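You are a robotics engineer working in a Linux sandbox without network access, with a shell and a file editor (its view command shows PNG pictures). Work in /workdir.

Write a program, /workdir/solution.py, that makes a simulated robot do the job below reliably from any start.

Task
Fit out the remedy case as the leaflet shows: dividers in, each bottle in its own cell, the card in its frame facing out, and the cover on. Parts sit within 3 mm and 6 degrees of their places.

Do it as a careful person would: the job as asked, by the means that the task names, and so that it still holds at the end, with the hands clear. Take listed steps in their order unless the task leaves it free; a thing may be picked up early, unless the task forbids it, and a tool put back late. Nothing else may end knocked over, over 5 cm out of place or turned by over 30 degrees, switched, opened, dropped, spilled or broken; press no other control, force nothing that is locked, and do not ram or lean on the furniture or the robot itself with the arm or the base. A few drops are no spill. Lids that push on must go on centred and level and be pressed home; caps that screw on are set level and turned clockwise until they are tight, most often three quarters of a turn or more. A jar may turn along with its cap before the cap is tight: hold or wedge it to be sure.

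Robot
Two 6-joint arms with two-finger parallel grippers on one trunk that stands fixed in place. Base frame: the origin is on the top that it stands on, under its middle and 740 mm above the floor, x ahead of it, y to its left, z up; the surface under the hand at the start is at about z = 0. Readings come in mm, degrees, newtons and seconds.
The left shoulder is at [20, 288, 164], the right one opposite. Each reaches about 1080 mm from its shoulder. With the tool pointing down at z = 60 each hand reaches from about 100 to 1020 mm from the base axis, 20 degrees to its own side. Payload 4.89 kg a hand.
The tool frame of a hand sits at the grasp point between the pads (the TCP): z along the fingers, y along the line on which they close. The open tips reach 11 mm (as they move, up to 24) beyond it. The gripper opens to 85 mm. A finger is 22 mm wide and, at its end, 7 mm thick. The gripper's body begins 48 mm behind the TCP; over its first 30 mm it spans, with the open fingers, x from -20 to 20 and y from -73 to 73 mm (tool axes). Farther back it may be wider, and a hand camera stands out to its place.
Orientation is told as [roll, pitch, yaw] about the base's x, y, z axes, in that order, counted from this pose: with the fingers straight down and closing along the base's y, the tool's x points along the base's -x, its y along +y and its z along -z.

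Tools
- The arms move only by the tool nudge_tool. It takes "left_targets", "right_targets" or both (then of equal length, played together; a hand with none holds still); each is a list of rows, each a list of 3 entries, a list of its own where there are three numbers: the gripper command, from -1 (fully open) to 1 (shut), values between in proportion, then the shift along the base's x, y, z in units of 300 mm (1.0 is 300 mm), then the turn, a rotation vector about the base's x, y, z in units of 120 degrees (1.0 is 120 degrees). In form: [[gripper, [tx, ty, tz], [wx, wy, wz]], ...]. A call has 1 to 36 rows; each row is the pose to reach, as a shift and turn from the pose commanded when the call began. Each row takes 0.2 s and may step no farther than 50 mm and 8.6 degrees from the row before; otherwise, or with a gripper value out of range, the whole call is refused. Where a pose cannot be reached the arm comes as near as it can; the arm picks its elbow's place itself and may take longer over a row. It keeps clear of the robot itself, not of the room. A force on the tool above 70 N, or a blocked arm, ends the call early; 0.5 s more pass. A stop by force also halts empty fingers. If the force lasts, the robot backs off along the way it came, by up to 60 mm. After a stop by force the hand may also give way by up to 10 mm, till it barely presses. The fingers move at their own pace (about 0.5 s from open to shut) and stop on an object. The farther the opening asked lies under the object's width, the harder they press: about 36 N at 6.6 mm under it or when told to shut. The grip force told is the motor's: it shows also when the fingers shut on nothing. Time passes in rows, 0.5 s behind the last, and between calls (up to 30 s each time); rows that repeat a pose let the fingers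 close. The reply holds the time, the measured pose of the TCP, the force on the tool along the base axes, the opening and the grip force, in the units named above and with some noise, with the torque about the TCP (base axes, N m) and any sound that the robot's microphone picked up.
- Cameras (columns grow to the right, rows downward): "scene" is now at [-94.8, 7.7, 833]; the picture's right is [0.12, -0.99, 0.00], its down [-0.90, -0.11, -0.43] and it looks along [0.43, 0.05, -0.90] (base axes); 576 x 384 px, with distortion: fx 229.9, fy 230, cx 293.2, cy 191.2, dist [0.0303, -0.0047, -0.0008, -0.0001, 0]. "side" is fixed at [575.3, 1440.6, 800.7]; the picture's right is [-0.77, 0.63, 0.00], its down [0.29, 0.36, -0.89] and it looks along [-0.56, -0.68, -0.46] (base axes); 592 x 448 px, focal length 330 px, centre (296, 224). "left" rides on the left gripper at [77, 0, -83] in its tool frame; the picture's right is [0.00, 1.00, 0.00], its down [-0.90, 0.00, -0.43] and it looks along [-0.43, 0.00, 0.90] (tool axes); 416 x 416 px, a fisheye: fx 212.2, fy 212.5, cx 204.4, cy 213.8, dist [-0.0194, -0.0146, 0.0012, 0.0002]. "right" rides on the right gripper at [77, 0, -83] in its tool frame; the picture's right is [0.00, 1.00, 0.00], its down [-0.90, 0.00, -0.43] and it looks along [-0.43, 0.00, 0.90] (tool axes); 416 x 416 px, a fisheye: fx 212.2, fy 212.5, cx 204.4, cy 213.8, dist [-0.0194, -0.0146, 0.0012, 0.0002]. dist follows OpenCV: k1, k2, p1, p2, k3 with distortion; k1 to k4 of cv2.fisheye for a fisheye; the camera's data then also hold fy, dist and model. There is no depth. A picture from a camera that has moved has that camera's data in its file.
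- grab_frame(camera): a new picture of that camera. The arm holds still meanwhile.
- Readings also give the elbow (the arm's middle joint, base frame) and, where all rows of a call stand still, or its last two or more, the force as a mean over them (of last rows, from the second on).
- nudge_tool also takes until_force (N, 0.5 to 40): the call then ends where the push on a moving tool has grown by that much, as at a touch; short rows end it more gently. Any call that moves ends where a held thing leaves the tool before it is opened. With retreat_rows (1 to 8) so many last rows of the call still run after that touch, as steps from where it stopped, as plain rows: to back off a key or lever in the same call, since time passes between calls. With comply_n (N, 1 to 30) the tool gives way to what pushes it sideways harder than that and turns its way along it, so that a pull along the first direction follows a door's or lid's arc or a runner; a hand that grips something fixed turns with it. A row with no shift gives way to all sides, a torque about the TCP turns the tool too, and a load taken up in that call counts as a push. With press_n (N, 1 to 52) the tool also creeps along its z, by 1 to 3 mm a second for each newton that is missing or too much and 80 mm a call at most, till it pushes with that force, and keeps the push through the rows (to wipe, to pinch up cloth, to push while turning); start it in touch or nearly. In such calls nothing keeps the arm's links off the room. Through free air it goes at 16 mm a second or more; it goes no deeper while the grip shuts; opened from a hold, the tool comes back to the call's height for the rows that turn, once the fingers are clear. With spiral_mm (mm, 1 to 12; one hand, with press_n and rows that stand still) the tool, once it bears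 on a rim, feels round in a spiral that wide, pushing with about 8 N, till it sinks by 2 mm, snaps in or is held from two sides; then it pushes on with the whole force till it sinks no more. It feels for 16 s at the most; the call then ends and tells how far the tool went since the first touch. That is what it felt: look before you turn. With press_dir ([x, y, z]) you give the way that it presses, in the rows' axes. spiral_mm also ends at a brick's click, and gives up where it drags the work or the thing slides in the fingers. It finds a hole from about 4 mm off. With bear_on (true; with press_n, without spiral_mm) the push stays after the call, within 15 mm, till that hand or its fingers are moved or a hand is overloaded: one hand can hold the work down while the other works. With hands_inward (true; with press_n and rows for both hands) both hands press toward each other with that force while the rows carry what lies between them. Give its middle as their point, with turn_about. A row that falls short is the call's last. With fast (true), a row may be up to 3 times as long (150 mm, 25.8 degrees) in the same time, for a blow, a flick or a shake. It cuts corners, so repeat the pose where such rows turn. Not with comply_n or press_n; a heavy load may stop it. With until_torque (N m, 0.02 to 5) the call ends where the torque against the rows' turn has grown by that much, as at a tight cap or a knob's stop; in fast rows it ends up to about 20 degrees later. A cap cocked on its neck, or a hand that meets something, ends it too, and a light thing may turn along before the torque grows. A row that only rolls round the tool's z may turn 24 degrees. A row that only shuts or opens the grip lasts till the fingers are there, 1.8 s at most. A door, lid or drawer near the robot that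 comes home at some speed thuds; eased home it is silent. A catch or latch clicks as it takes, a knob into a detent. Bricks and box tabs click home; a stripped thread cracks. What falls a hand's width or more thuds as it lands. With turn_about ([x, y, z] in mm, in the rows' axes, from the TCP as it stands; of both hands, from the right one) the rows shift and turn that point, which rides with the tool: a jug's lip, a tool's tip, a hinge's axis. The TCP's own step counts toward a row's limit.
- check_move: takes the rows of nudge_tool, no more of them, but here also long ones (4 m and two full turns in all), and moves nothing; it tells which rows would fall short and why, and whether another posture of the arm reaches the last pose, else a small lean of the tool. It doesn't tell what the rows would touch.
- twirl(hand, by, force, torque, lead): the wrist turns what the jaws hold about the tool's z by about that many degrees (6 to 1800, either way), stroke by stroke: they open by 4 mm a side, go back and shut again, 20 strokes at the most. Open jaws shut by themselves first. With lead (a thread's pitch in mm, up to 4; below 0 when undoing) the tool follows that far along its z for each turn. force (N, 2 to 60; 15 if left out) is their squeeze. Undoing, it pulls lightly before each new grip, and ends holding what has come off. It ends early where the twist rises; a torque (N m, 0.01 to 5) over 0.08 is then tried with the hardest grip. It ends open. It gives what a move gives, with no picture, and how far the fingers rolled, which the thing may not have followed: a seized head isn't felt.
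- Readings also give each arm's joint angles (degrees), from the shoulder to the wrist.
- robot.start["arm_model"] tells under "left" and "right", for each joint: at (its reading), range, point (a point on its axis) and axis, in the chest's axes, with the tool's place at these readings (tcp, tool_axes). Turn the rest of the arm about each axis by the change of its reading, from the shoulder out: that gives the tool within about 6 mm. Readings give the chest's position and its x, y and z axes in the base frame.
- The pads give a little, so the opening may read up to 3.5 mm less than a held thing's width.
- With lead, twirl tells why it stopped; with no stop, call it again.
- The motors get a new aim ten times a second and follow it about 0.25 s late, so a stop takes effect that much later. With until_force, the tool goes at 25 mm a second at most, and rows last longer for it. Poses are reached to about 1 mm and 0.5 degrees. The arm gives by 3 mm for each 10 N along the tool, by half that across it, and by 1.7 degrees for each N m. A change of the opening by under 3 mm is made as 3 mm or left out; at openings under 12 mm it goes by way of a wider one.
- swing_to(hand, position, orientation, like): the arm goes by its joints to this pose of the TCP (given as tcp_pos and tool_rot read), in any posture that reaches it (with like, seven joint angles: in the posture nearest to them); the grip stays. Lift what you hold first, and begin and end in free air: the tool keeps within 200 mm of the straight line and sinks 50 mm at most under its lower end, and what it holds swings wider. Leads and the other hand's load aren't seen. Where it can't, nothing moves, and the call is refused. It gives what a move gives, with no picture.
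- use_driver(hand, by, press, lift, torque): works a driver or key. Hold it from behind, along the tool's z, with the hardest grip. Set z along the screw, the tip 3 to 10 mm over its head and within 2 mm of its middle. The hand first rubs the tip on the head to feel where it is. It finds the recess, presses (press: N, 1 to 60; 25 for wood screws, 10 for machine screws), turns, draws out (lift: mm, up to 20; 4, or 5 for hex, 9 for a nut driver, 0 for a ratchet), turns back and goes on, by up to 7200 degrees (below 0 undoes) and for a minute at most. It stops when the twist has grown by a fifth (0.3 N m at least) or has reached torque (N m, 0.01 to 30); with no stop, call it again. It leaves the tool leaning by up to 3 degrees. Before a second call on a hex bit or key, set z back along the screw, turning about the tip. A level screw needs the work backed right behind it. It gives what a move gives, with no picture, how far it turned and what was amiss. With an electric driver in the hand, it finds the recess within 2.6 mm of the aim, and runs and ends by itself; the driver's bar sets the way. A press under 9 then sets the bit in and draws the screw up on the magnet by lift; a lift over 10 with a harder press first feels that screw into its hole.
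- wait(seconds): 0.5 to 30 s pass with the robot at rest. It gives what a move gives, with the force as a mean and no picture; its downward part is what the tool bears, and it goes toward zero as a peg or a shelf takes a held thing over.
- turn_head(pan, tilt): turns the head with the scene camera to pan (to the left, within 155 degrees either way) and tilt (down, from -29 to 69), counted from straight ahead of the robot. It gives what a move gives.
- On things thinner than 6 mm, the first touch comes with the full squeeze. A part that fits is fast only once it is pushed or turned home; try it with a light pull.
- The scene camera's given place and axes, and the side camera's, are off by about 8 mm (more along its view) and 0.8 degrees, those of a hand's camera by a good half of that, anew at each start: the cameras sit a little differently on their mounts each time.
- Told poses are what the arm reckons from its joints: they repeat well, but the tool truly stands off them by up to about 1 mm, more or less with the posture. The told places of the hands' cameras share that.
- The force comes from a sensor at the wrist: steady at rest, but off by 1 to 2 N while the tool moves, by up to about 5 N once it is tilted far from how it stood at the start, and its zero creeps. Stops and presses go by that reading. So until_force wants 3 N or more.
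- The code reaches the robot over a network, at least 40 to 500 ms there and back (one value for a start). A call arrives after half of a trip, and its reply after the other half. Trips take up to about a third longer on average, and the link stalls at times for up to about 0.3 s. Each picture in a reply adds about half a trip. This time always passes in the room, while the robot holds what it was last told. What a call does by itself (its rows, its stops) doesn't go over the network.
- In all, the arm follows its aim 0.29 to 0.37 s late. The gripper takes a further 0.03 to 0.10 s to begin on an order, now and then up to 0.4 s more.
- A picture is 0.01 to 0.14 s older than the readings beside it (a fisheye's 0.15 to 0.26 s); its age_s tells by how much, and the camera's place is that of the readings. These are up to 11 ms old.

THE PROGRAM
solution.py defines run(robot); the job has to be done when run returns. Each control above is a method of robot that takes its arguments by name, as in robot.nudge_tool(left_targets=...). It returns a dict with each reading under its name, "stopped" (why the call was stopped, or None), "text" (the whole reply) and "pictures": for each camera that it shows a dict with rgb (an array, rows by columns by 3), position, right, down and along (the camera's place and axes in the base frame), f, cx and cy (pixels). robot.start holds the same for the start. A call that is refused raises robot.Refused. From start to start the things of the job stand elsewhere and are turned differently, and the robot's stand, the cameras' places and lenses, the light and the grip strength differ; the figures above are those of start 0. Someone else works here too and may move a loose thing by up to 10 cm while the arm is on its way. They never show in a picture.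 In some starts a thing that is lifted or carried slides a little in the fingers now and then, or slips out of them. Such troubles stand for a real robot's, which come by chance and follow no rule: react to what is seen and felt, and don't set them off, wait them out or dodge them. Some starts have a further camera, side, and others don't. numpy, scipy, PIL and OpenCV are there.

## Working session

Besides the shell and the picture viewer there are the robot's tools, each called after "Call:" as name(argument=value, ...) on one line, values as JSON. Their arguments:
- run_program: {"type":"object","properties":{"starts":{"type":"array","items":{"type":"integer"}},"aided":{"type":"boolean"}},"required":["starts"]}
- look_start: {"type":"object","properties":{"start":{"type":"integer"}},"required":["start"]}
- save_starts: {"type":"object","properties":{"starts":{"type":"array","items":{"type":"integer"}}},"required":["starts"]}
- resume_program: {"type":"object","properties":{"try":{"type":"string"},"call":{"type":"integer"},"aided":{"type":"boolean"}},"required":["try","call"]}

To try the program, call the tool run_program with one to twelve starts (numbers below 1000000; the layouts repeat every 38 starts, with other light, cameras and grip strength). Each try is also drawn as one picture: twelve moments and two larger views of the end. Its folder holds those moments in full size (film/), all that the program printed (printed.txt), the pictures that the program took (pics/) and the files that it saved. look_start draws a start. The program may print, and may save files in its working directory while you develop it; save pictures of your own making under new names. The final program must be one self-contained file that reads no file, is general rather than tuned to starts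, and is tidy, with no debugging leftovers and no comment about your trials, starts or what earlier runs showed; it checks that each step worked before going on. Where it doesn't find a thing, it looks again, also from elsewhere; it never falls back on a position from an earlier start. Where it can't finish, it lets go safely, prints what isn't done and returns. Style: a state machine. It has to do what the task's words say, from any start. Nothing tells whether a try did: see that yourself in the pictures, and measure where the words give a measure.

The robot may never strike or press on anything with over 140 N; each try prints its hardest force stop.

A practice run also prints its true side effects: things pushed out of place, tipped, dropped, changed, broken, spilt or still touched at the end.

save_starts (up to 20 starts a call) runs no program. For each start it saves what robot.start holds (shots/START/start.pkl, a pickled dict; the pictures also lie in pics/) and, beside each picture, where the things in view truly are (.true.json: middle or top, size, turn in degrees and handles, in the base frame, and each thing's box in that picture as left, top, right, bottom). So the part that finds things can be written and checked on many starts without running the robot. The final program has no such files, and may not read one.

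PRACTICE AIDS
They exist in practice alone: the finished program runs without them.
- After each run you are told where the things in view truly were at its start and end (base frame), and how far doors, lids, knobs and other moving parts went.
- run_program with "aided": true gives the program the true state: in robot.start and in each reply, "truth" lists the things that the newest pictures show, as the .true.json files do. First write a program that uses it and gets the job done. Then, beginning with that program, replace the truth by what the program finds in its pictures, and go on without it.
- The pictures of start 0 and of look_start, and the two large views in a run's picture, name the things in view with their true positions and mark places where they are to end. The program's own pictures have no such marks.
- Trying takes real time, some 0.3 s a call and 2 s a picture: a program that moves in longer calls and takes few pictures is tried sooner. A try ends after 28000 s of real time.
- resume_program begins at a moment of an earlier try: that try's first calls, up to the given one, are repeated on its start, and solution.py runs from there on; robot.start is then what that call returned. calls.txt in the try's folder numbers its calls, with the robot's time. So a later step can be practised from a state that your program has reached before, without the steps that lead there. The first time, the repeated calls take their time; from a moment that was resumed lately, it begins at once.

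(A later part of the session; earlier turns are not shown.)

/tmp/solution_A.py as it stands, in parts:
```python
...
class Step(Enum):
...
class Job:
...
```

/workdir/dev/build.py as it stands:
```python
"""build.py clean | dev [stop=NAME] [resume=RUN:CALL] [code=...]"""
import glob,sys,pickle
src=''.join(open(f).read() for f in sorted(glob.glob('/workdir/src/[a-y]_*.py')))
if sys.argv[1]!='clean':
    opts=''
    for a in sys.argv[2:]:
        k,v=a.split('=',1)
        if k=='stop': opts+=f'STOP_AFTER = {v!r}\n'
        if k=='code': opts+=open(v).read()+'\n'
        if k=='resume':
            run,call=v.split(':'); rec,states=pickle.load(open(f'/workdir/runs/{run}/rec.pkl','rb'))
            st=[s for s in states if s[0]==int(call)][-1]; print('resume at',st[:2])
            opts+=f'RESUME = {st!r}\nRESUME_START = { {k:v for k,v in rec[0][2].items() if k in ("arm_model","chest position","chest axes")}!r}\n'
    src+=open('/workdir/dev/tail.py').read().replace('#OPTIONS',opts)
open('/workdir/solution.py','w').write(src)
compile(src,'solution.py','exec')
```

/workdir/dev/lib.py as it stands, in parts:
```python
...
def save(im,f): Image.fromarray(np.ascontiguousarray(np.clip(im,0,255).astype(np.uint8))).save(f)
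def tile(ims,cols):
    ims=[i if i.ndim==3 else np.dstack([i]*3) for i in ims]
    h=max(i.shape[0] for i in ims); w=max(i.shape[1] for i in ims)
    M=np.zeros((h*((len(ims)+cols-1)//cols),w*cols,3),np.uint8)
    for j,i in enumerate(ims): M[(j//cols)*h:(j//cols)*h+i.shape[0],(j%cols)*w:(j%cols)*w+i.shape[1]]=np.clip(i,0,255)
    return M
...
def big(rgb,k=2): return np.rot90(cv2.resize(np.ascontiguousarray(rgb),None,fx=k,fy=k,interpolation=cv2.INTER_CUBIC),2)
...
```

Call:
run_program(starts=[1000,1001,1002,1003,1004,1005,1006,1007,1008,1009,1010,1011])

```text
start 1000: the program ran to its end; ended at 1192 s after 563 calls; force stops 0; side effects: none; picture: runs/039_start1000/film.png
truly, at the start (base frame, mm): walnut remedy case middle [290.0, 110.0, 24.0], turned -94.0 degrees; long divider middle [397.0, 363.0, 22.0], turned -94.0 degrees; long divider middle [433.0, 361.0, 22.0], turned -94.0 degrees; short divider middle [289.0, 370.0, 22.0], turned -94.0 degrees; short divider middle [325.0, 368.0, 22.0], turned -94.0 degrees; short divider middle [361.0, 365.0, 22.0], turned -94.0 degrees; yarrow dropper bottle middle [404.0, -64.0, 52.0], turned -114.0 degrees; arnica dropper bottle middle [159.0, 210.0, 52.0], turned -73.0 degrees; valerian dropper bottle middle [313.0, -202.0, 52.0], turned 102.0 degrees; nettle dropper bottle middle [122.0, -172.0, 52.0], turned 74.0 degrees; sage spray bottle middle [74.0, 45.0, 47.0], turned -63.0 degrees; chamomile spray bottle middle [477.0, -108.0, 47.0], turned 3.0 degrees; hawthorn spray bottle middle [221.0, -39.0, 47.0], turned 88.0 degrees; juniper spray bottle middle [183.0, -259.0, 47.0], turned -174.0 degrees; skullcap pill bottle middle [127.0, 109.0, 35.0], turned -9.0 degrees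; fennel pill bottle middle [452.0, -167.0, 35.0], turned -61.0 degrees
truly, at the end (base frame, mm): walnut remedy case middle [282.0, 109.0, 24.0], turned -94.0 degrees; long divider middle [264.0, 110.0, 24.0], turned -93.0 degrees; long divider middle [308.0, 108.0, 24.0], turned -93.0 degrees; short divider middle [288.0, 153.0, 24.0], turned 176.0 degrees; short divider middle [283.0, 65.0, 24.0], turned 176.0 degrees; short divider middle [285.0, 109.0, 24.0], turned 176.0 degrees; yarrow dropper bottle middle [334.0, 172.0, 60.0], turned -88.0 degrees; arnica dropper bottle middle [331.0, 129.0, 60.0], turned -86.0 degrees; valerian dropper bottle middle [329.0, 84.0, 60.0], turned 143.0 degrees; nettle dropper bottle middle [326.0, 40.0, 60.0], turned 82.0 degrees; sage spray bottle middle [290.0, 175.0, 55.0], turned 8.0 degrees; chamomile spray bottle middle [287.0, 131.0, 55.0], turned 29.0 degrees; hawthorn spray bottle middle [284.0, 87.0, 55.0], turned 88.0 degrees; juniper spray bottle middle [283.0, 43.0, 55.0], turned -59.0 degrees; skullcap pill bottle middle [245.0, 177.0, 43.0], turned -87.0 degrees; fennel pill bottle middle [242.0, 133.0, 43.0], turned -34.0 degrees
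The case is fitted out.

start 1001: the program ran to its end; ended at 911 s after 472 calls; force stops 0; side effects: none; picture: runs/039_start1001/film.png
truly, at the start (base frame, mm): walnut remedy case middle [275.0, 50.0, 24.0], turned -88.0 degrees; long divider middle [390.0, 298.0, 22.0], turned -70.0 degrees; long divider middle [424.0, 310.0, 22.0], turned -70.0 degrees; short divider middle [288.0, 261.0, 22.0], turned -70.0 degrees; short divider middle [322.0, 273.0, 22.0], turned -70.0 degrees; short divider middle [356.0, 285.0, 22.0], turned -70.0 degrees; yarrow dropper bottle middle [294.0, -222.0, 52.0], turned -59.0 degrees; arnica dropper bottle middle [420.0, -347.0, 52.0], turned -32.0 degrees; valerian dropper bottle middle [157.0, -34.0, 52.0], turned -8.0 degrees; nettle dropper bottle middle [92.0, -72.0, 52.0], turned 95.0 degrees; sage spray bottle middle [55.0, -186.0, 47.0], turned -159.0 degrees; chamomile spray bottle middle [400.0, -117.0, 47.0], turned -164.0 degrees; hawthorn spray bottle middle [460.0, -181.0, 47.0], turned -148.0 degrees; juniper spray bottle middle [293.0, -143.0, 47.0], turned 137.0 degrees; skullcap pill bottle middle [178.0, -220.0, 35.0], turned -16.0 degrees; fennel pill bottle middle [204.0, -87.0, 35.0], turned -90.0 degrees
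truly, at the end (base frame, mm): walnut remedy case middle [279.0, 46.0, 24.0], turned -87.0 degrees; long divider middle [261.0, 45.0, 24.0], turned -87.0 degrees; long divider middle [305.0, 47.0, 24.0], turned -87.0 degrees; short divider middle [281.0, 90.0, 24.0], turned 3.0 degrees; short divider middle [285.0, 2.0, 24.0], turned 3.0 degrees; short divider middle [283.0, 46.0, 24.0], turned 3.0 degrees; yarrow dropper bottle middle [323.0, 114.0, 60.0], turned -26.0 degrees; arnica dropper bottle middle [326.0, 70.0, 60.0], turned 46.0 degrees; valerian dropper bottle middle [328.0, 26.0, 60.0], turned -5.0 degrees; nettle dropper bottle middle [330.0, -16.0, 60.0], turned 83.0 degrees; sage spray bottle middle [279.0, 111.0, 55.0], turned 143.0 degrees; chamomile spray bottle middle [282.0, 68.0, 55.0], turned -146.0 degrees; hawthorn spray bottle middle [285.0, 23.0, 55.0], turned -25.0 degrees; juniper spray bottle middle [286.0, -20.0, 55.0], turned 154.0 degrees; skullcap pill bottle middle [234.0, 109.0, 43.0], turned -43.0 degrees; fennel pill bottle middle [237.0, 65.0, 43.0], turned -87.0 degrees
The case is fitted out.

start 1002: the program ran to its end; ended at 623 s after 298 calls; force stops 0; side effects: none; picture: runs/039_start1002/film.png
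truly, at the start (base frame, mm): walnut remedy case middle [221.0, 180.0, 24.0], turned -16.0 degrees; long divider middle [324.0, 422.0, 22.0], turned -68.0 degrees; long divider middle [358.0, 436.0, 22.0], turned -68.0 degrees; short divider middle [224.0, 381.0, 22.0], turned -68.0 degrees; short divider middle [258.0, 395.0, 22.0], turned -68.0 degrees; short divider middle [291.0, 409.0, 22.0], turned -68.0 degrees; yarrow dropper bottle middle [408.0, -93.0, 52.0], turned -75.0 degrees; arnica dropper bottle middle [417.0, -2.0, 52.0], turned -108.0 degrees; valerian dropper bottle middle [253.0, -1.0, 52.0], turned 169.0 degrees; nettle dropper bottle middle [362.0, -155.0, 52.0], turned 101.0 degrees; sage spray bottle middle [593.0, -131.0, 47.0], turned 7.0 degrees; chamomile spray bottle middle [408.0, -232.0, 47.0], turned 21.0 degrees; hawthorn spray bottle middle [56.0, -120.0, 47.0], turned 79.0 degrees; juniper spray bottle middle [547.0, 1.0, 47.0], turned -2.0 degrees; skullcap pill bottle middle [463.0, -117.0, 35.0], turned -87.0 degrees; fennel pill bottle middle [527.0, -115.0, 35.0], turned 78.0 degrees
truly, at the end (base frame, mm): walnut remedy case middle [217.0, 180.0, 24.0], turned -16.0 degrees; long divider middle [325.0, 422.0, 22.0], turned -68.0 degrees; long divider middle [230.0, 233.0, 50.0], turned 164.0 degrees; short divider middle [225.0, 382.0, 22.0], turned -68.0 degrees; short divider middle [258.0, 395.0, 22.0], turned -68.0 degrees; short divider middle [291.0, 409.0, 22.0], turned -68.0 degrees; yarrow dropper bottle middle [408.0, -93.0, 52.0], turned -75.0 degrees; arnica dropper bottle middle [417.0, -2.0, 52.0], turned -108.0 degrees; valerian dropper bottle middle [253.0, -1.0, 52.0], turned 169.0 degrees; nettle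 dropper bottle middle [362.0, -155.0, 52.0], turned 101.0 degrees; sage spray bottle middle [593.0, -131.0, 47.0], turned 7.0 degrees; chamomile spray bottle middle [408.0, -232.0, 47.0], turned 21.0 degrees; hawthorn spray bottle middle [56.0, -120.0, 47.0], turned 79.0 degrees; juniper spray bottle middle [547.0, 1.0, 47.0], turned -2.0 degrees; skullcap pill bottle middle [463.0, -117.0, 35.0], turned -87.0 degrees; fennel pill bottle middle [527.0, -115.0, 35.0], turned 78.0 degrees
Not done: long divider 1, long divider 2, short divider 1, short divider 2, short divider 3, red dropper bottle, yellow dropper bottle, blue dropper bottle, green dropper bottle, green spray bottle, yellow spray bottle, red spray bottle, blue spray bottle, blue pill bottle, green pill bottle, yellow pill bottle, red pill bottle, card, cover

start 1003: the program ran to its end; ended at 996 s after 486 calls; force stops 0; side effects: none; picture: runs/039_start1003/film.png
truly, at the start (base frame, mm): walnut remedy case middle [261.0, -4.0, 24.0], turned -93.0 degrees; long divider middle [246.0, 207.0, 22.0], turned -88.0 degrees; long divider middle [282.0, 208.0, 22.0], turned -88.0 degrees; short divider middle [138.0, 204.0, 22.0], turned -88.0 degrees; short divider middle [174.0, 205.0, 22.0], turned -88.0 degrees; short divider middle [210.0, 206.0, 22.0], turned -88.0 degrees; yarrow dropper bottle middle [5.0, -120.0, 52.0], turned -132.0 degrees; arnica dropper bottle middle [140.0, -39.0, 52.0], turned -104.0 degrees; valerian dropper bottle middle [346.0, -239.0, 52.0], turned -32.0 degrees; nettle dropper bottle middle [206.0, -376.0, 52.0], turned 150.0 degrees; sage spray bottle middle [183.0, -190.0, 47.0], turned -129.0 degrees; chamomile spray bottle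 middle [225.0, -293.0, 47.0], turned -178.0 degrees; hawthorn spray bottle middle [278.0, -311.0, 47.0], turned 7.0 degrees; juniper spray bottle middle [450.0, -147.0, 47.0], turned 120.0 degrees; skullcap pill bottle middle [320.0, -141.0, 35.0], turned 105.0 degrees; fennel pill bottle middle [271.0, -219.0, 35.0], turned 61.0 degrees
truly, at the end (base frame, mm): walnut remedy case middle [266.0, -8.0, 24.0], turned -94.0 degrees; long divider middle [248.0, -7.0, 24.0], turned -94.0 degrees; long divider middle [291.0, -10.0, 24.0], turned -94.0 degrees; short divider middle [273.0, 35.0, 24.0], turned -4.0 degrees; short divider middle [266.0, -52.0, 24.0], turned -4.0 degrees; short divider middle [270.0, -8.0, 24.0], turned -4.0 degrees; yarrow dropper bottle middle [318.0, 54.0, 60.0], turned -151.0 degrees; arnica dropper bottle middle [315.0, 10.0, 60.0], turned -94.0 degrees; valerian dropper bottle middle [312.0, -34.0, 60.0], turned 8.0 degrees; nettle dropper bottle middle [308.0, -79.0, 60.0], turned -124.0 degrees; sage spray bottle middle [274.0, 57.0, 55.0], turned -163.0 degrees; chamomile spray bottle middle [271.0, 12.0, 55.0], turned -47.0 degrees; hawthorn spray bottle middle [268.0, -31.0, 55.0], turned 48.0 degrees; juniper spray bottle middle [265.0, -74.0, 55.0], turned 56.0 degrees; skullcap pill bottle middle [231.0, 60.0, 43.0], turned 40.0 degrees; fennel pill bottle middle [227.0, 16.0, 43.0], turned 86.0 degrees
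The case is fitted out.

start 1004: the program ran to its end; ended at 1051 s after 522 calls; force stops 0; side effects: none; picture: runs/039_start1004/film.png
truly, at the start (base frame, mm): walnut remedy case middle [191.0, 73.0, 24.0], turned 160.0 degrees; long divider middle [445.0, 299.0, 22.0], turned -90.0 degrees; long divider middle [481.0, 299.0, 22.0], turned -90.0 degrees; short divider middle [337.0, 298.0, 22.0], turned -90.0 degrees; short divider middle [373.0, 298.0, 22.0], turned -90.0 degrees; short divider middle [409.0, 299.0, 22.0], turned -90.0 degrees; yarrow dropper bottle middle [351.0, -130.0, 52.0], turned 58.0 degrees; arnica dropper bottle middle [444.0, -117.0, 52.0], turned -56.0 degrees; valerian dropper bottle middle [80.0, -150.0, 52.0], turned -71.0 degrees; nettle dropper bottle middle [253.0, -120.0, 52.0], turned -174.0 degrees; sage spray bottle middle [325.0, -336.0, 47.0], turned 0.0 degrees; chamomile spray bottle middle [509.0, -130.0, 47.0], turned 12.0 degrees; hawthorn spray bottle middle [323.0, -241.0, 47.0], turned 38.0 degrees; juniper spray bottle middle [354.0, 23.0, 47.0], turned -6.0 degrees; skullcap pill bottle middle [480.0, -223.0, 35.0], turned 41.0 degrees; fennel pill bottle middle [379.0, -329.0, 35.0], turned -176.0 degrees
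truly, at the end (base frame, mm): walnut remedy case middle [186.0, 70.0, 24.0], turned 160.0 degrees; long divider middle [192.0, 87.0, 24.0], turned 160.0 degrees; long divider middle [177.0, 46.0, 24.0], turned 160.0 degrees; short divider middle [226.0, 51.0, 24.0], turned -110.0 degrees; short divider middle [143.0, 82.0, 24.0], turned -110.0 degrees; short divider middle [185.0, 67.0, 24.0], turned -110.0 degrees; yarrow dropper bottle middle [232.0, 2.0, 60.0], turned 54.0 degrees; arnica dropper bottle middle [190.0, 17.0, 60.0], turned -61.0 degrees; valerian dropper bottle middle [149.0, 32.0, 60.0], turned -45.0 degrees; nettle dropper bottle middle [107.0, 47.0, 60.0], turned 80.0 degrees; sage spray bottle middle [247.0, 44.0, 55.0], turned 69.0 degrees; chamomile spray bottle middle [205.0, 59.0, 55.0], turned 22.0 degrees; hawthorn spray bottle middle [164.0, 74.0, 55.0], turned 47.0 degrees; juniper spray bottle middle [123.0, 89.0, 55.0], turned 63.0 degrees; skullcap pill bottle middle [262.0, 84.0, 43.0], turned 80.0 degrees; fennel pill bottle middle [220.0, 101.0, 43.0], turned 133.0 degrees
The case is fitted out.

start 1005: the program ran to its end; ended at 1185 s after 537 calls; force stops 0; side effects: none; picture: runs/039_start1005/film.png
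truly, at the start (base frame, mm): walnut remedy case middle [281.0, 129.0, 24.0], turned -87.0 degrees; long divider middle [339.0, 424.0, 22.0], turned -66.0 degrees; long divider middle [372.0, 439.0, 22.0], turned -66.0 degrees; short divider middle [240.0, 381.0, 22.0], turned -66.0 degrees; short divider middle [273.0, 395.0, 22.0], turned -66.0 degrees; short divider middle [306.0, 410.0, 22.0], turned -66.0 degrees; yarrow dropper bottle middle [414.0, -6.0, 52.0], turned -173.0 degrees; arnica dropper bottle middle [383.0, -249.0, 52.0], turned 38.0 degrees; valerian dropper bottle middle [139.0, -153.0, 52.0], turned -93.0 degrees; nettle dropper bottle middle [432.0, -88.0, 52.0], turned -157.0 degrees; sage spray bottle middle [297.0, -131.0, 47.0], turned 63.0 degrees; chamomile spray bottle middle [309.0, -54.0, 47.0], turned 37.0 degrees; hawthorn spray bottle middle [305.0, -194.0, 47.0], turned -59.0 degrees; juniper spray bottle middle [479.0, 4.0, 47.0], turned -129.0 degrees; skullcap pill bottle middle [301.0, -268.0, 35.0], turned 80.0 degrees; fennel pill bottle middle [101.0, -20.0, 35.0], turned -49.0 degrees
truly, at the end (base frame, mm): walnut remedy case middle [288.0, 133.0, 24.0], turned -87.0 degrees; long divider middle [270.0, 132.0, 24.0], turned 93.0 degrees; long divider middle [314.0, 134.0, 24.0], turned 93.0 degrees; short divider middle [289.0, 177.0, 24.0], turned 3.0 degrees; short divider middle [294.0, 89.0, 24.0], turned 3.0 degrees; short divider middle [291.0, 133.0, 24.0], turned 3.0 degrees; yarrow dropper bottle middle [332.0, 201.0, 60.0], turned -170.0 degrees; arnica dropper bottle middle [334.0, 157.0, 60.0], turned 41.0 degrees; valerian dropper bottle middle [337.0, 113.0, 60.0], turned -75.0 degrees; nettle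 dropper bottle middle [339.0, 71.0, 60.0], turned -170.0 degrees; sage spray bottle middle [288.0, 199.0, 55.0], turned 95.0 degrees; chamomile spray bottle middle [290.0, 155.0, 55.0], turned 40.0 degrees; hawthorn spray bottle middle [292.0, 112.0, 55.0], turned -41.0 degrees; juniper spray bottle middle [294.0, 66.0, 55.0], turned -52.0 degrees; skullcap pill bottle middle [244.0, 197.0, 43.0], turned 113.0 degrees; fennel pill bottle middle [247.0, 153.0, 43.0], turned -150.0 degrees
The case is fitted out.

start 1006: the program ran to its end; ended at 1013 s after 473 calls; force stops 0; side effects: none; picture: runs/039_start1006/film.png
truly, at the start (base frame, mm): walnut remedy case middle [319.0, -16.0, 24.0], turned -88.0 degrees; long divider middle [356.0, 234.0, 22.0], turned -66.0 degrees; long divider middle [389.0, 249.0, 22.0], turned -66.0 degrees; short divider middle [257.0, 190.0, 22.0], turned -66.0 degrees; short divider middle [290.0, 205.0, 22.0], turned -66.0 degrees; short divider middle [323.0, 220.0, 22.0], turned -66.0 degrees; yarrow dropper bottle middle [151.0, 48.0, 52.0], turned 96.0 degrees; arnica dropper bottle middle [527.0, -286.0, 52.0], turned 17.0 degrees; valerian dropper bottle middle [391.0, -373.0, 52.0], turned -121.0 degrees; nettle dropper bottle middle [244.0, -154.0, 52.0], turned -63.0 degrees; sage spray bottle middle [183.0, -80.0, 47.0], turned -36.0 degrees; chamomile spray bottle middle [82.0, -230.0, 47.0], turned 176.0 degrees; hawthorn spray bottle middle [313.0, -164.0, 47.0], turned -116.0 degrees; juniper spray bottle middle [47.0, -142.0, 47.0], turned -110.0 degrees; skullcap pill bottle middle [507.0, -216.0, 35.0], turned 93.0 degrees; fennel pill bottle middle [334.0, -249.0, 35.0],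 turned 28.0 degrees
truly, at the end (base frame, mm): walnut remedy case middle [325.0, -17.0, 24.0], turned -88.0 degrees; arnica dropper bottle middle [371.0, 7.0, 60.0], turned 79.0 degrees; valerian dropper bottle middle [373.0, -37.0, 60.0], turned -44.0 degrees; ginger pill bottle middle [285.0, -41.0, 43.0], turned -87.0 degrees; first aid card middle [250.0, -19.0, 35.0], turned -89.0 degrees; walnut case cover middle [329.0, -17.0, 92.0], turned -88.0 degrees
The case is fitted out.

start 1007: the program ran to its end; ended at 1158 s after 475 calls; force stops 0; side effects: none; picture: runs/039_start1007/film.png
truly, at the start (base frame, mm): walnut remedy case middle [277.0, 96.0, 24.0], turned -89.0 degrees; long divider middle [344.0, 368.0, 22.0], turned -71.0 degrees; long divider middle [378.0, 380.0, 22.0], turned -71.0 degrees; short divider middle [242.0, 332.0, 22.0], turned -71.0 degrees; short divider middle [276.0, 344.0, 22.0], turned -71.0 degrees; short divider middle [310.0, 356.0, 22.0], turned -71.0 degrees; yarrow dropper bottle middle [421.0, -79.0, 52.0], turned 99.0 degrees; arnica dropper bottle middle [276.0, -277.0, 52.0], turned 122.0 degrees; valerian dropper bottle middle [416.0, -165.0, 52.0], turned -81.0 degrees; nettle dropper bottle middle [143.0, 136.0, 52.0], turned -122.0 degrees; sage spray bottle middle [527.0, -85.0, 47.0], turned -74.0 degrees; chamomile spray bottle middle [113.0, -238.0, 47.0], turned 62.0 degrees; hawthorn spray bottle middle [96.0, 29.0, 47.0], turned 165.0 degrees; juniper spray bottle middle [152.0, 47.0, 47.0], turned -90.0 degrees; skullcap pill bottle middle [495.0, -267.0, 35.0], turned -72.0 degrees; fennel pill bottle middle [344.0, -90.0, 35.0], turned -53.0 degrees
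truly, at the end (base frame, mm): walnut remedy case middle [283.0, 95.0, 24.0], turned -88.0 degrees; long divider middle [265.0, 95.0, 24.0], turned -88.0 degrees; long divider middle [309.0, 96.0, 24.0], turned 92.0 degrees; short divider middle [285.0, 140.0, 24.0], turned 2.0 degrees; short divider middle [288.0, 52.0, 24.0], turned 2.0 degrees; short divider middle [286.0, 95.0, 24.0], turned 2.0 degrees; yarrow dropper bottle middle [328.0, 162.0, 60.0], turned 116.0 degrees; arnica dropper bottle middle [330.0, 119.0, 60.0], turned 124.0 degrees; valerian dropper bottle middle [331.0, 75.0, 60.0], turned -95.0 degrees; nettle dropper bottle middle [333.0, 31.0, 60.0], turned -135.0 degrees; sage spray bottle middle [284.0, 160.0, 55.0], turned -72.0 degrees; chamomile spray bottle middle [286.0, 117.0, 55.0], turned 94.0 degrees; hawthorn spray bottle middle [286.0, 74.0, 55.0], turned -89.0 degrees; juniper spray bottle middle [289.0, 30.0, 55.0], turned -78.0 degrees; skullcap pill bottle middle [239.0, 160.0, 43.0], turned -70.0 degrees; fennel pill bottle middle [242.0, 115.0, 43.0], turned -32.0 degrees
The case is fitted out.

start 1008: the program ran to its end; ended at 1050 s after 520 calls; force stops 0; side effects: none; picture: runs/039_start1008/film.png
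truly, at the start (base frame, mm): walnut remedy case middle [160.0, 140.0, 24.0], turned -16.0 degrees; long divider middle [361.0, 388.0, 22.0], turned -109.0 degrees; long divider middle [395.0, 377.0, 22.0], turned -109.0 degrees; short divider middle [259.0, 422.0, 22.0], turned -109.0 degrees; short divider middle [293.0, 411.0, 22.0], turned -109.0 degrees; short divider middle [327.0, 400.0, 22.0], turned -109.0 degrees; yarrow dropper bottle middle [462.0, -80.0, 52.0], turned 158.0 degrees; arnica dropper bottle middle [499.0, -242.0, 52.0], turned 114.0 degrees; valerian dropper bottle middle [542.0, -21.0, 52.0], turned 73.0 degrees; nettle dropper bottle middle [417.0, -139.0, 52.0], turned -19.0 degrees; sage spray bottle middle [501.0, -157.0, 47.0], turned -43.0 degrees; chamomile spray bottle middle [384.0, 239.0, 47.0], turned -129.0 degrees; hawthorn spray bottle middle [198.0, -30.0, 47.0], turned -158.0 degrees; juniper spray bottle middle [385.0, 145.0, 47.0], turned -9.0 degrees; skullcap pill bottle middle [112.0, -63.0, 35.0], turned -42.0 degrees; fennel pill bottle middle [224.0, -219.0, 35.0], turned -22.0 degrees
truly, at the end (base frame, mm): walnut remedy case middle [155.0, 143.0, 24.0], turned -15.0 degrees; long divider middle [150.0, 126.0, 24.0], turned 165.0 degrees; long divider middle [162.0, 168.0, 24.0], turned 165.0 degrees; short divider middle [113.0, 158.0, 24.0], turned -105.0 degrees; short divider middle [198.0, 135.0, 24.0], turned 75.0 degrees; short divider middle [156.0, 147.0, 24.0], turned 75.0 degrees; yarrow dropper bottle middle [104.0, 207.0, 60.0], turned -158.0 degrees; arnica dropper bottle middle [146.0, 195.0, 60.0], turned 128.0 degrees; valerian dropper bottle middle [189.0, 183.0, 60.0], turned 58.0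 degrees; nettle dropper bottle middle [231.0, 172.0, 60.0], turned -20.0 degrees; sage spray bottle middle [93.0, 164.0, 55.0], turned 16.0 degrees; chamomile spray bottle middle [135.0, 152.0, 55.0], turned -39.0 degrees; hawthorn spray bottle middle [176.0, 141.0, 55.0], turned -173.0 degrees; juniper spray bottle middle [219.0, 130.0, 55.0], turned -10.0 degrees; skullcap pill bottle middle [79.0, 121.0, 43.0], turned -58.0 degrees; fennel pill bottle middle [122.0, 110.0, 43.0], turned -8.0 degrees
The case is fitted out.

start 1009: the program ran to its end; ended at 1006 s after 480 calls; force stops 0; side effects: none; picture: runs/039_start1009/film.png
truly, at the start (base frame, mm): walnut remedy case middle [291.0, 25.0, 24.0], turned -93.0 degrees; long divider middle [329.0, 288.0, 22.0], turned -107.0 degrees; long divider middle [363.0, 278.0, 22.0], turned -107.0 degrees; short divider middle [225.0, 319.0, 22.0], turned -107.0 degrees; short divider middle [260.0, 309.0, 22.0], turned -107.0 degrees; short divider middle [294.0, 298.0, 22.0], turned -107.0 degrees; yarrow dropper bottle middle [186.0, -118.0, 52.0], turned -173.0 degrees; arnica dropper bottle middle [370.0, -246.0, 52.0], turned -169.0 degrees; valerian dropper bottle middle [493.0, -250.0, 52.0], turned 171.0 degrees; nettle dropper bottle middle [280.0, -134.0, 52.0], turned -78.0 degrees; sage spray bottle middle [357.0, -359.0, 47.0], turned 156.0 degrees; chamomile spray bottle middle [453.0, 223.0, 47.0], turned 29.0 degrees; hawthorn spray bottle middle [125.0, -127.0, 47.0], turned 25.0 degrees; juniper spray bottle middle [249.0, -232.0, 47.0], turned 80.0 degrees; skullcap pill bottle middle [436.0, -148.0, 35.0], turned 154.0 degrees; fennel pill bottle middle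 [250.0, 185.0, 35.0], turned -57.0 degrees
truly, at the end (base frame, mm): walnut remedy case middle [289.0, 26.0, 24.0], turned -92.0 degrees; long divider middle [271.0, 27.0, 24.0], turned 88.0 degrees; long divider middle [315.0, 25.0, 24.0], turned -92.0 degrees; short divider middle [295.0, 70.0, 24.0], turned 178.0 degrees; short divider middle [291.0, -18.0, 24.0], turned -2.0 degrees; short divider middle [293.0, 26.0, 24.0], turned 178.0 degrees; yarrow dropper bottle middle [339.0, 91.0, 60.0], turned 180.0 degrees; arnica dropper bottle middle [337.0, 45.0, 60.0], turned -112.0 degrees; valerian dropper bottle middle [336.0, 3.0, 60.0], turned -131.0 degrees; nettle dropper bottle middle [334.0, -41.0, 60.0], turned -51.0 degrees; sage spray bottle middle [295.0, 93.0, 55.0], turned 166.0 degrees; chamomile spray bottle middle [293.0, 48.0, 55.0], turned 116.0 degrees; hawthorn spray bottle middle [292.0, 4.0, 55.0], turned 23.0 degrees; juniper spray bottle middle [290.0, -41.0, 55.0], turned -163.0 degrees; skullcap pill bottle middle [252.0, 94.0, 43.0], turned 136.0 degrees; fennel pill bottle middle [250.0, 50.0, 43.0], turned -70.0 degrees
The case is fitted out.

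start 1010: the program ran to its end; ended at 1154 s after 517 calls; force stops 0; side effects: none; picture: runs/039_start1010/film.png
truly, at the start (base frame, mm): walnut remedy case middle [174.0, 64.0, 24.0], turned -95.0 degrees; long divider middle [368.0, 320.0, 22.0], turned -106.0 degrees; long divider middle [402.0, 309.0, 22.0], turned -106.0 degrees; short divider middle [264.0, 350.0, 22.0], turned -106.0 degrees; short divider middle [299.0, 340.0, 22.0], turned -106.0 degrees; short divider middle [333.0, 330.0, 22.0], turned -106.0 degrees; yarrow dropper bottle middle [255.0, -309.0, 52.0], turned 86.0 degrees; arnica dropper bottle middle [144.0, -114.0, 52.0], turned -47.0 degrees; valerian dropper bottle middle [401.0, -177.0, 52.0], turned 28.0 degrees; nettle dropper bottle middle [246.0, -149.0, 52.0], turned 59.0 degrees; sage spray bottle middle [382.0, -113.0, 47.0], turned -125.0 degrees; chamomile spray bottle middle [320.0, 161.0, 47.0], turned 101.0 degrees; hawthorn spray bottle middle [446.0, -249.0, 47.0], turned -93.0 degrees; juniper spray bottle middle [511.0, -58.0, 47.0], turned -56.0 degrees; skullcap pill bottle middle [335.0, -188.0, 35.0], turned -175.0 degrees; fennel pill bottle middle [316.0, -90.0, 35.0], turned -73.0 degrees
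truly, at the end (base frame, mm): walnut remedy case middle [166.0, 65.0, 24.0], turned -95.0 degrees; long divider middle [148.0, 67.0, 24.0], turned -95.0 degrees; long divider middle [192.0, 63.0, 24.0], turned 85.0 degrees; short divider middle [174.0, 109.0, 24.0], turned 175.0 degrees; short divider middle [166.0, 21.0, 24.0], turned 175.0 degrees; short divider middle [170.0, 65.0, 24.0], turned 175.0 degrees; yarrow dropper bottle middle [219.0, 128.0, 60.0], turned 141.0 degrees; arnica dropper bottle middle [215.0, 84.0, 60.0], turned -37.0 degrees; valerian dropper bottle middle [213.0, 40.0, 60.0], turned 69.0 degrees; nettle dropper bottle middle [209.0, -4.0, 60.0], turned 85.0 degrees; sage spray bottle middle [176.0, 131.0, 55.0], turned -160.0 degrees; chamomile spray bottle middle [172.0, 87.0, 55.0], turned 82.0 degrees; hawthorn spray bottle middle [169.0, 43.0, 55.0], turned -53.0 degrees; juniper spray bottle middle [165.0, -1.0, 55.0], turned -46.0 degrees; skullcap pill bottle middle [131.0, 134.0, 43.0], turned 165.0 degrees; fennel pill bottle middle [128.0, 90.0, 43.0], turned -64.0 degrees
The case is fitted out.

start 1011: the program ran to its end; ended at 1313 s after 649 calls; force stops 0; side effects: none; picture: runs/039_start1011/film.png
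truly, at the start (base frame, mm): walnut remedy case middle [292.0, 163.0, 24.0], turned 93.0 degrees; long divider middle [323.0, 382.0, 22.0], turned -121.0 degrees; long divider middle [354.0, 364.0, 22.0], turned -121.0 degrees; short divider middle [231.0, 437.0, 22.0], turned -121.0 degrees; short divider middle [261.0, 419.0, 22.0], turned -121.0 degrees; short divider middle [292.0, 401.0, 22.0], turned -121.0 degrees; yarrow dropper bottle middle [173.0, -100.0, 52.0], turned 169.0 degrees; arnica dropper bottle middle [443.0, -60.0, 52.0], turned -163.0 degrees; valerian dropper bottle middle [253.0, -126.0, 52.0], turned -176.0 degrees; nettle dropper bottle middle [512.0, -15.0, 52.0], turned -121.0 degrees; sage spray bottle middle [161.0, -18.0, 47.0], turned -73.0 degrees; chamomile spray bottle middle [390.0, 14.0, 47.0], turned 116.0 degrees; hawthorn spray bottle middle [374.0, -90.0, 47.0], turned -120.0 degrees; juniper spray bottle middle [62.0, -133.0, 47.0], turned 64.0 degrees; skullcap pill bottle middle [343.0, -180.0, 35.0], turned 89.0 degrees; fennel pill bottle middle [162.0, 185.0, 35.0], turned -8.0 degrees
truly, at the end (base frame, mm): walnut remedy case middle [284.0, 163.0, 24.0], turned 94.0 degrees; long divider middle [302.0, 164.0, 24.0], turned 94.0 degrees; long divider middle [258.0, 161.0, 24.0], turned -86.0 degrees; short divider middle [283.0, 119.0, 24.0], turned -176.0 degrees; short divider middle [278.0, 207.0, 24.0], turned -176.0 degrees; short divider middle [280.0, 163.0, 24.0], turned -176.0 degrees; yarrow dropper bottle middle [240.0, 94.0, 60.0], turned 173.0 degrees; arnica dropper bottle middle [238.0, 138.0, 60.0], turned -129.0 degrees; valerian dropper bottle middle [236.0, 182.0, 60.0], turned -142.0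 degrees; sage spray bottle middle [284.0, 97.0, 55.0], turned -131.0 degrees; hawthorn spray bottle middle [278.0, 184.0, 55.0], turned -100.0 degrees; juniper spray bottle middle [276.0, 228.0, 55.0], turned 53.0 degrees; skullcap pill bottle middle [328.0, 100.0, 43.0], turned 78.0 degrees; fennel pill bottle middle [326.0, 144.0, 43.0], turned 56.0 degrees; ginger pill bottle middle [322.0, 188.0, 43.0], turned -30.0 degrees; cayenne pill bottle middle [320.0, 231.0, 43.0], turned -178.0 degrees
The case is fitted out.
```

```bash
cd /workdir; ls runs/039_start1002 runs/039_start1002/pics | head -40; sed -n 50,85p runs/039_start1002/calls.txt | cut -c1-260
```

```text
runs/039_start1002:
calls.txt
film
film.png
pics
printed.txt
solution.py

runs/039_start1002/pics:
000_left.json
000_left.png
000_right.json
000_right.png
000_scene.json
000_scene.png
000_side.json
000_side.png
006_left.json
006_left.png
009_left.json
009_left.png
013_left.json
013_left.png
016_left.json
016_left.png
022_right.json
022_right.png
026_right.json
026_right.png
029_right.json
029_right.png
033_right.json
033_right.png
037_right.json
037_right.png
041_right.json
041_right.png
048_right.json
048_right.png
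056_left.json
50 79.4 s check_move
51 83.6 s nudge_tool
52 83.8 s grab_frame
53 114.0 s check_move
54 117.9 s nudge_tool
55 119.8 s nudge_tool
56 119.9 s grab_frame
57 122.8 s nudge_tool
58 125.0 s nudge_tool
59 126.6 s nudge_tool
60 126.8 s grab_frame
61 129.9 s nudge_tool
62 130.4 s check_move
63 135.4 s nudge_tool
64 135.6 s grab_frame
65 136.2 s check_move
66 137.8 s nudge_tool
67 141.3 s nudge_tool
68 143.3 s nudge_tool
69 143.5 s grab_frame
70 145.8 s nudge_tool
71 153.8 s nudge_tool
72 159.1 s nudge_tool
73 160.4 s nudge_tool
74 163.6 s nudge_tool
75 166.2 s nudge_tool
76 166.5 s check_move
77 168.1 s nudge_tool
78 168.3 s grab_frame
79 169.0 s check_move
80 170.6 s nudge_tool
81 172.3 s nudge_tool
82 174.3 s nudge_tool
83 174.6 s check_move
84 176.4 s nudge_tool
85 176.6 s grab_frame
```

View /workdir/runs/039_start1002/film.png

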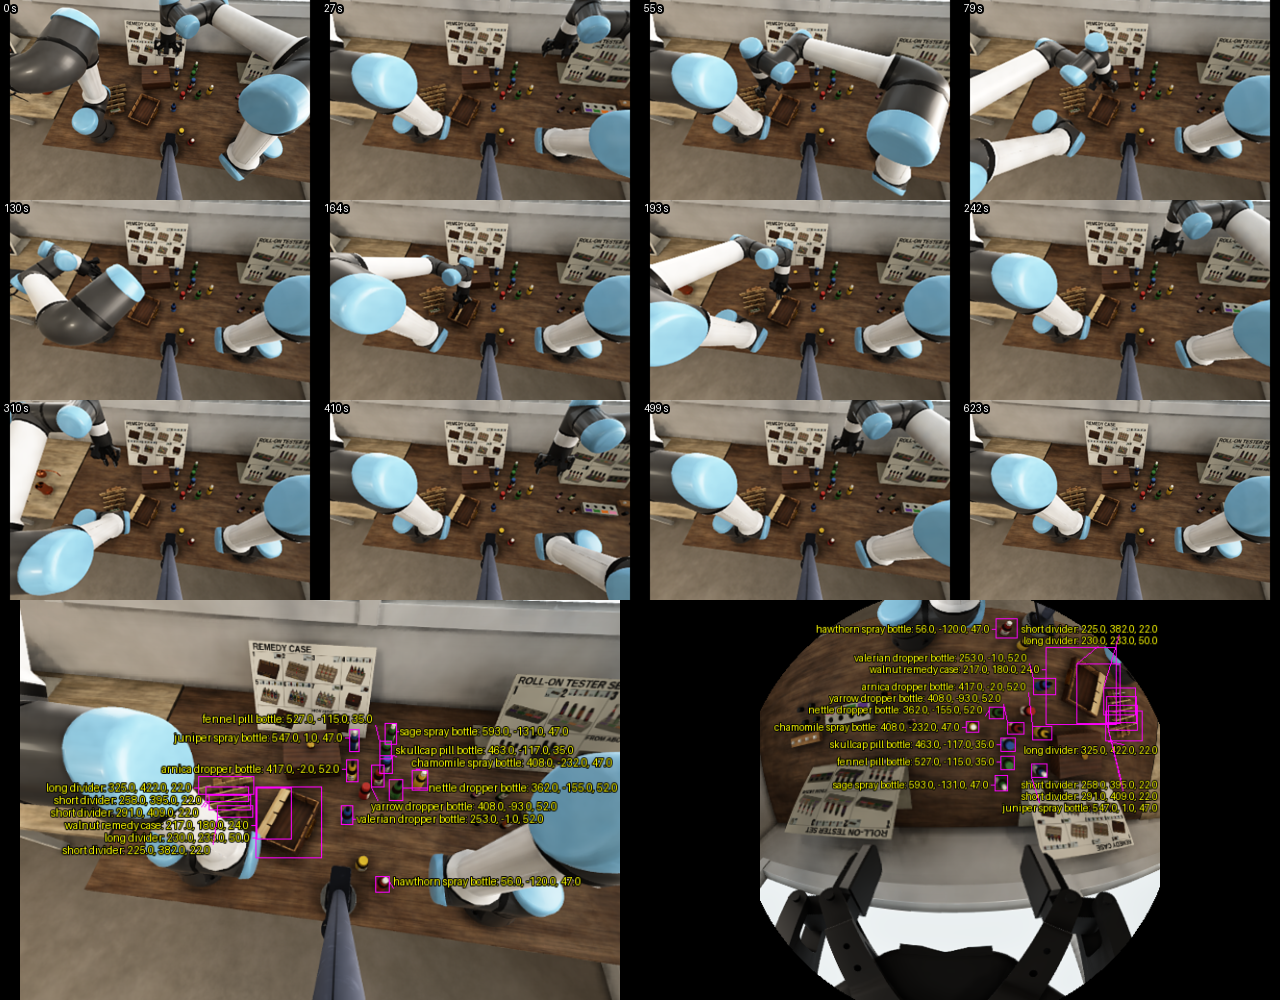

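```bash
cd /workdir; ls runs/039_start1002/pics | grep png | tr '\n' ' '; sed -n 85,125p runs/039_start1002/calls.txt | tr '\n' ';'; cd dev; cat > t_a.py <<'E'
from lib import *
d='/workdir/runs/039_start1002/pics/'
fs=sorted(glob.glob(d+'*_left.png')); fs=[f for f in fs if 58<=int(os.path.basename(f)[:3])<=110][:8]; print(fs)
save(tile([big(cv2.imread(f)[...,::-1],1.2) for f in fs],4),'/workdir/v/a1002.png')
E
python3 t_a.py
```

```text
000_left.png 000_right.png 000_scene.png 000_side.png 006_left.png 009_left.png 013_left.png 016_left.png 022_right.png 026_right.png 029_right.png 033_right.png 037_right.png 041_right.png 048_right.png 056_left.png 059_left.png 063_left.png 068_left.png 073_left.png 078_left.png 084_left.png 096_left.png 104_left.png 112_left.png 120_left.png 127_left.png 135_left.png 144_left.png 147_left.png 150_left.png 154_left.png 159_right.png 162_right.png 166_right.png 169_right.png 176_left.png 179_left.png 183_left.png 187_left.png 190_left.png 193_left.png 196_left.png 201_right.png 205_right.png 208_right.png 211_right.png 218_left.png 221_left.png 224_left.png 228_left.png 231_left.png 234_left.png 237_left.png 243_right.png 246_right.png 249_right.png 252_right.png 259_left.png 262_left.png 265_left.png 269_left.png 272_left.png 275_left.png 278_left.png 283_right.png 286_right.png 290_right.png 293_right.png 300_left.png 303_left.png 306_left.png 310_left.png 313_left.png 316_left.png 319_left.png 324_right.png 327_right.png 330_right.png 333_right.png 85 176.6 s grab_frame;86 177.3 s check_move;87 178.9 s nudge_tool;88 180.4 s nudge_tool;89 182.5 s nudge_tool;90 182.7 s check_move;91 184.5 s nudge_tool;92 184.7 s grab_frame;93 185.5 s check_move;94 187.2 s nudge_tool;95 188.7 s nudge_tool;96 190.7 s nudge_tool;97 191.0 s check_move;98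 192.8 s nudge_tool;99 193.0 s grab_frame;100 193.7 s check_move;101 195.3 s nudge_tool;102 197.0 s nudge_tool;103 199.1 s nudge_tool;104 199.3 s check_move;105 201.1 s nudge_tool;106 201.3 s grab_frame;107 202.1 s check_move;108 203.7 s nudge_tool;109 205.3 s nudge_tool;110 207.3 s nudge_tool;111 207.8 s check_move;112 209.6 s nudge_tool;113 209.8 s grab_frame;114 210.4 s check_move;115 212.1 s nudge_tool;116 213.6 s nudge_tool;117 216.1 s nudge_tool;118 217.5 s nudge_tool;119 217.8 s check_move;120 220.2 s nudge_tool;121 220.4 s grab_frame;122 220.8 s check_move;123 223.0 s nudge_tool;124 223.2 s grab_frame;125 223.6 s check_move;['/workdir/runs/039_start1002/pics/059_left.png', '/workdir/runs/039_start1002/pics/063_left.png', '/workdir/runs/039_start1002/pics/068_left.png', '/workdir/runs/039_start1002/pics/073_left.png', '/workdir/runs/039_start1002/pics/078_left.png', '/workdir/runs/039_start1002/pics/084_left.png', '/workdir/runs/039_start1002/pics/096_left.png', '/workdir/runs/039_start1002/pics/104_left.png']
```

View /workdir/v/a1002.png

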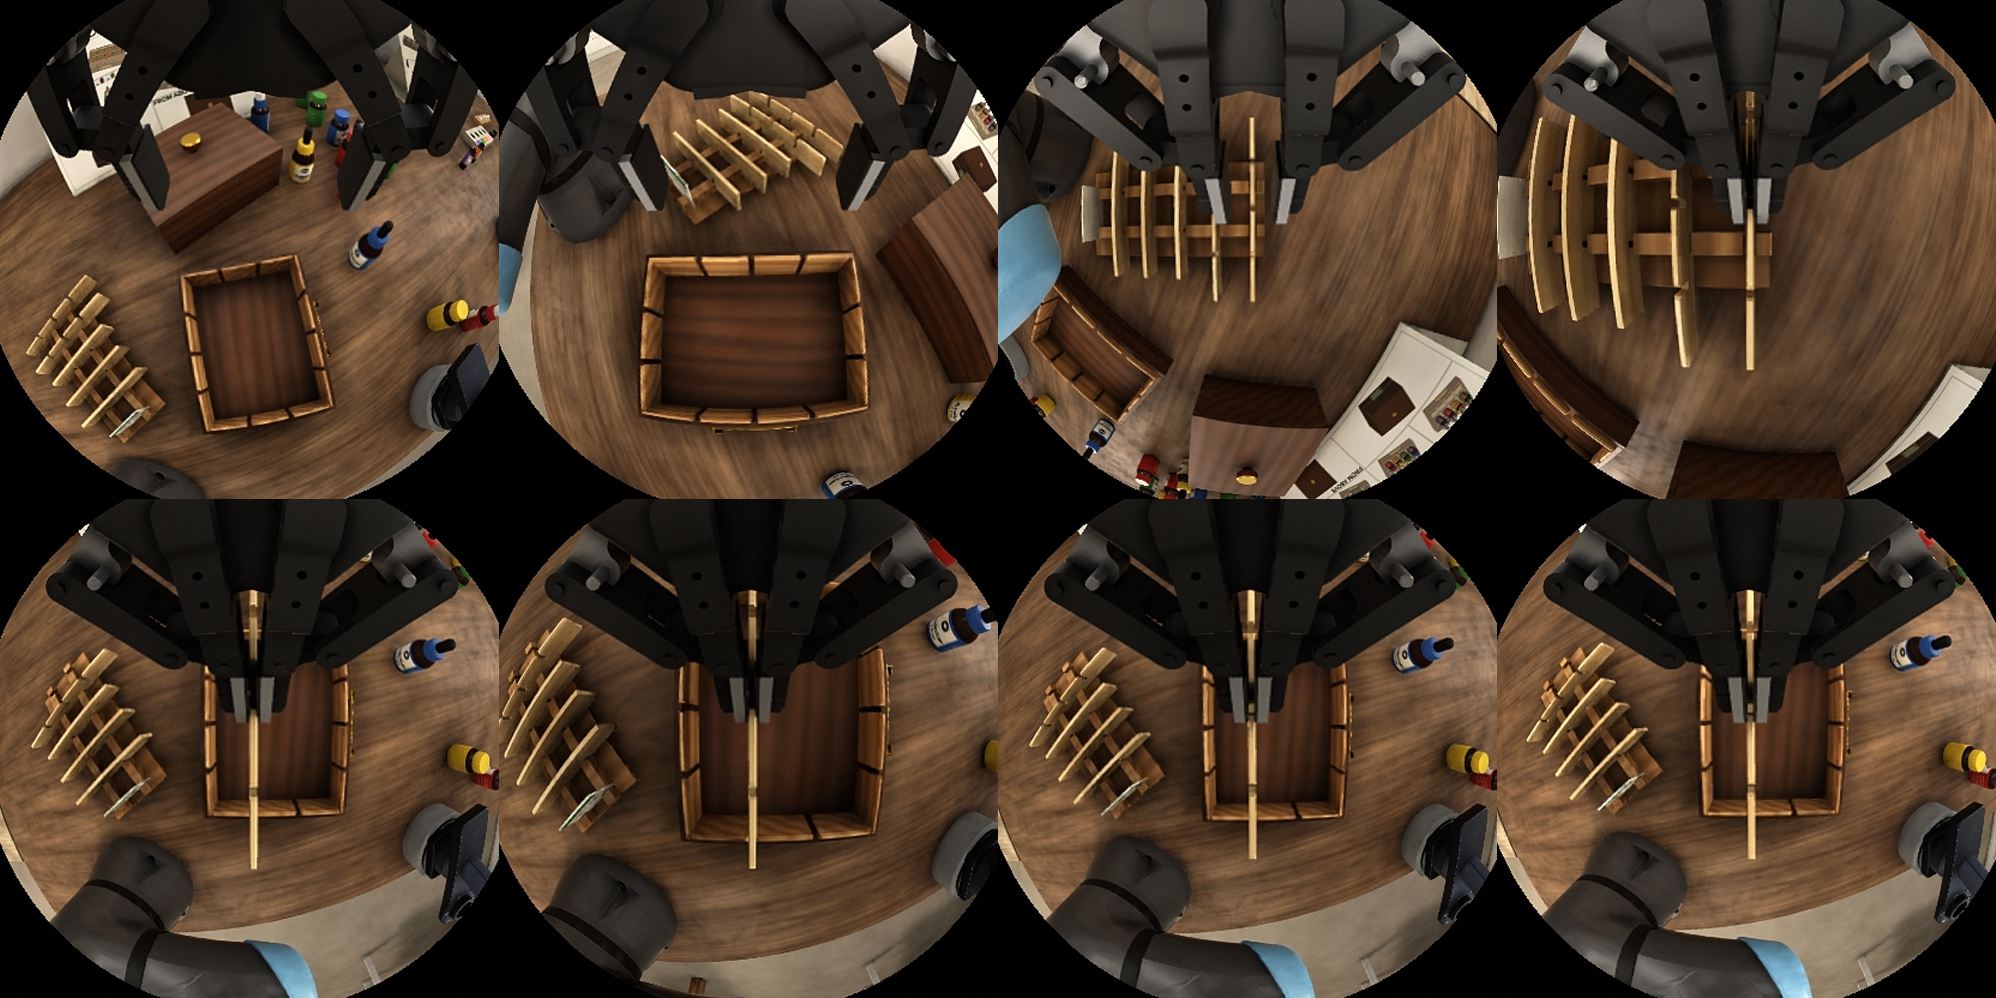

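```bash
cd /workdir; cat > dev/stopsearch.py <<'E'
Job.search = lambda self: Step.DONE
E
python3 dev/build.py dev "stop=long divider 1" code=dev/stopsearch.py
```

```text
(no output)
```

Call:
run_program(starts=[1002], aided=true)

```text
start 1002: the program ran to its end; ended at 174 s after 81 calls; force stops 0; side effects: none; picture: runs/040_start1002/film.png
truly, at the start (base frame, mm): walnut remedy case middle [221.0, 180.0, 24.0], turned -16.0 degrees; long divider middle [324.0, 422.0, 22.0], turned -68.0 degrees; long divider middle [358.0, 436.0, 22.0], turned -68.0 degrees; short divider middle [224.0, 381.0, 22.0], turned -68.0 degrees; short divider middle [258.0, 395.0, 22.0], turned -68.0 degrees; short divider middle [291.0, 409.0, 22.0], turned -68.0 degrees; yarrow dropper bottle middle [408.0, -93.0, 52.0], turned -75.0 degrees; arnica dropper bottle middle [417.0, -2.0, 52.0], turned -108.0 degrees; valerian dropper bottle middle [253.0, -1.0, 52.0], turned 169.0 degrees; nettle dropper bottle middle [362.0, -155.0, 52.0], turned 101.0 degrees; sage spray bottle middle [593.0, -131.0, 47.0], turned 7.0 degrees; chamomile spray bottle middle [408.0, -232.0, 47.0], turned 21.0 degrees; hawthorn spray bottle middle [56.0, -120.0, 47.0], turned 79.0 degrees; juniper spray bottle middle [547.0, 1.0, 47.0], turned -2.0 degrees; skullcap pill bottle middle [463.0, -117.0, 35.0], turned -87.0 degrees; fennel pill bottle middle [527.0, -115.0, 35.0], turned 78.0 degrees
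truly, at the end (base frame, mm): walnut remedy case middle [219.0, 180.0, 24.0], turned -16.0 degrees; long divider middle [325.0, 423.0, 22.0], turned -68.0 degrees; long divider middle [227.0, 205.0, 24.0], turned 164.0 degrees; short divider middle [225.0, 382.0, 22.0], turned -68.0 degrees; short divider middle [258.0, 395.0, 22.0], turned -68.0 degrees; short divider middle [292.0, 409.0, 22.0], turned -68.0 degrees; yarrow dropper bottle middle [408.0, -93.0, 52.0], turned -75.0 degrees; arnica dropper bottle middle [417.0, -2.0, 52.0], turned -108.0 degrees; valerian dropper bottle middle [253.0, -1.0, 52.0], turned 169.0 degrees; nettle dropper bottle middle [362.0, -155.0, 52.0], turned 101.0 degrees; sage spray bottle middle [593.0, -131.0, 47.0], turned 7.0 degrees; chamomile spray bottle middle [408.0, -232.0, 47.0], turned 21.0 degrees; hawthorn spray bottle middle [56.0, -120.0, 47.0], turned 79.0 degrees; juniper spray bottle middle [547.0, 1.0, 47.0], turned -2.0 degrees; skullcap pill bottle middle [463.0, -117.0, 35.0], turned -87.0 degrees; fennel pill bottle middle [527.0, -115.0, 35.0], turned 78.0 degrees
calls 81 real 286 cpu 77 tries 1000000000000000000
```

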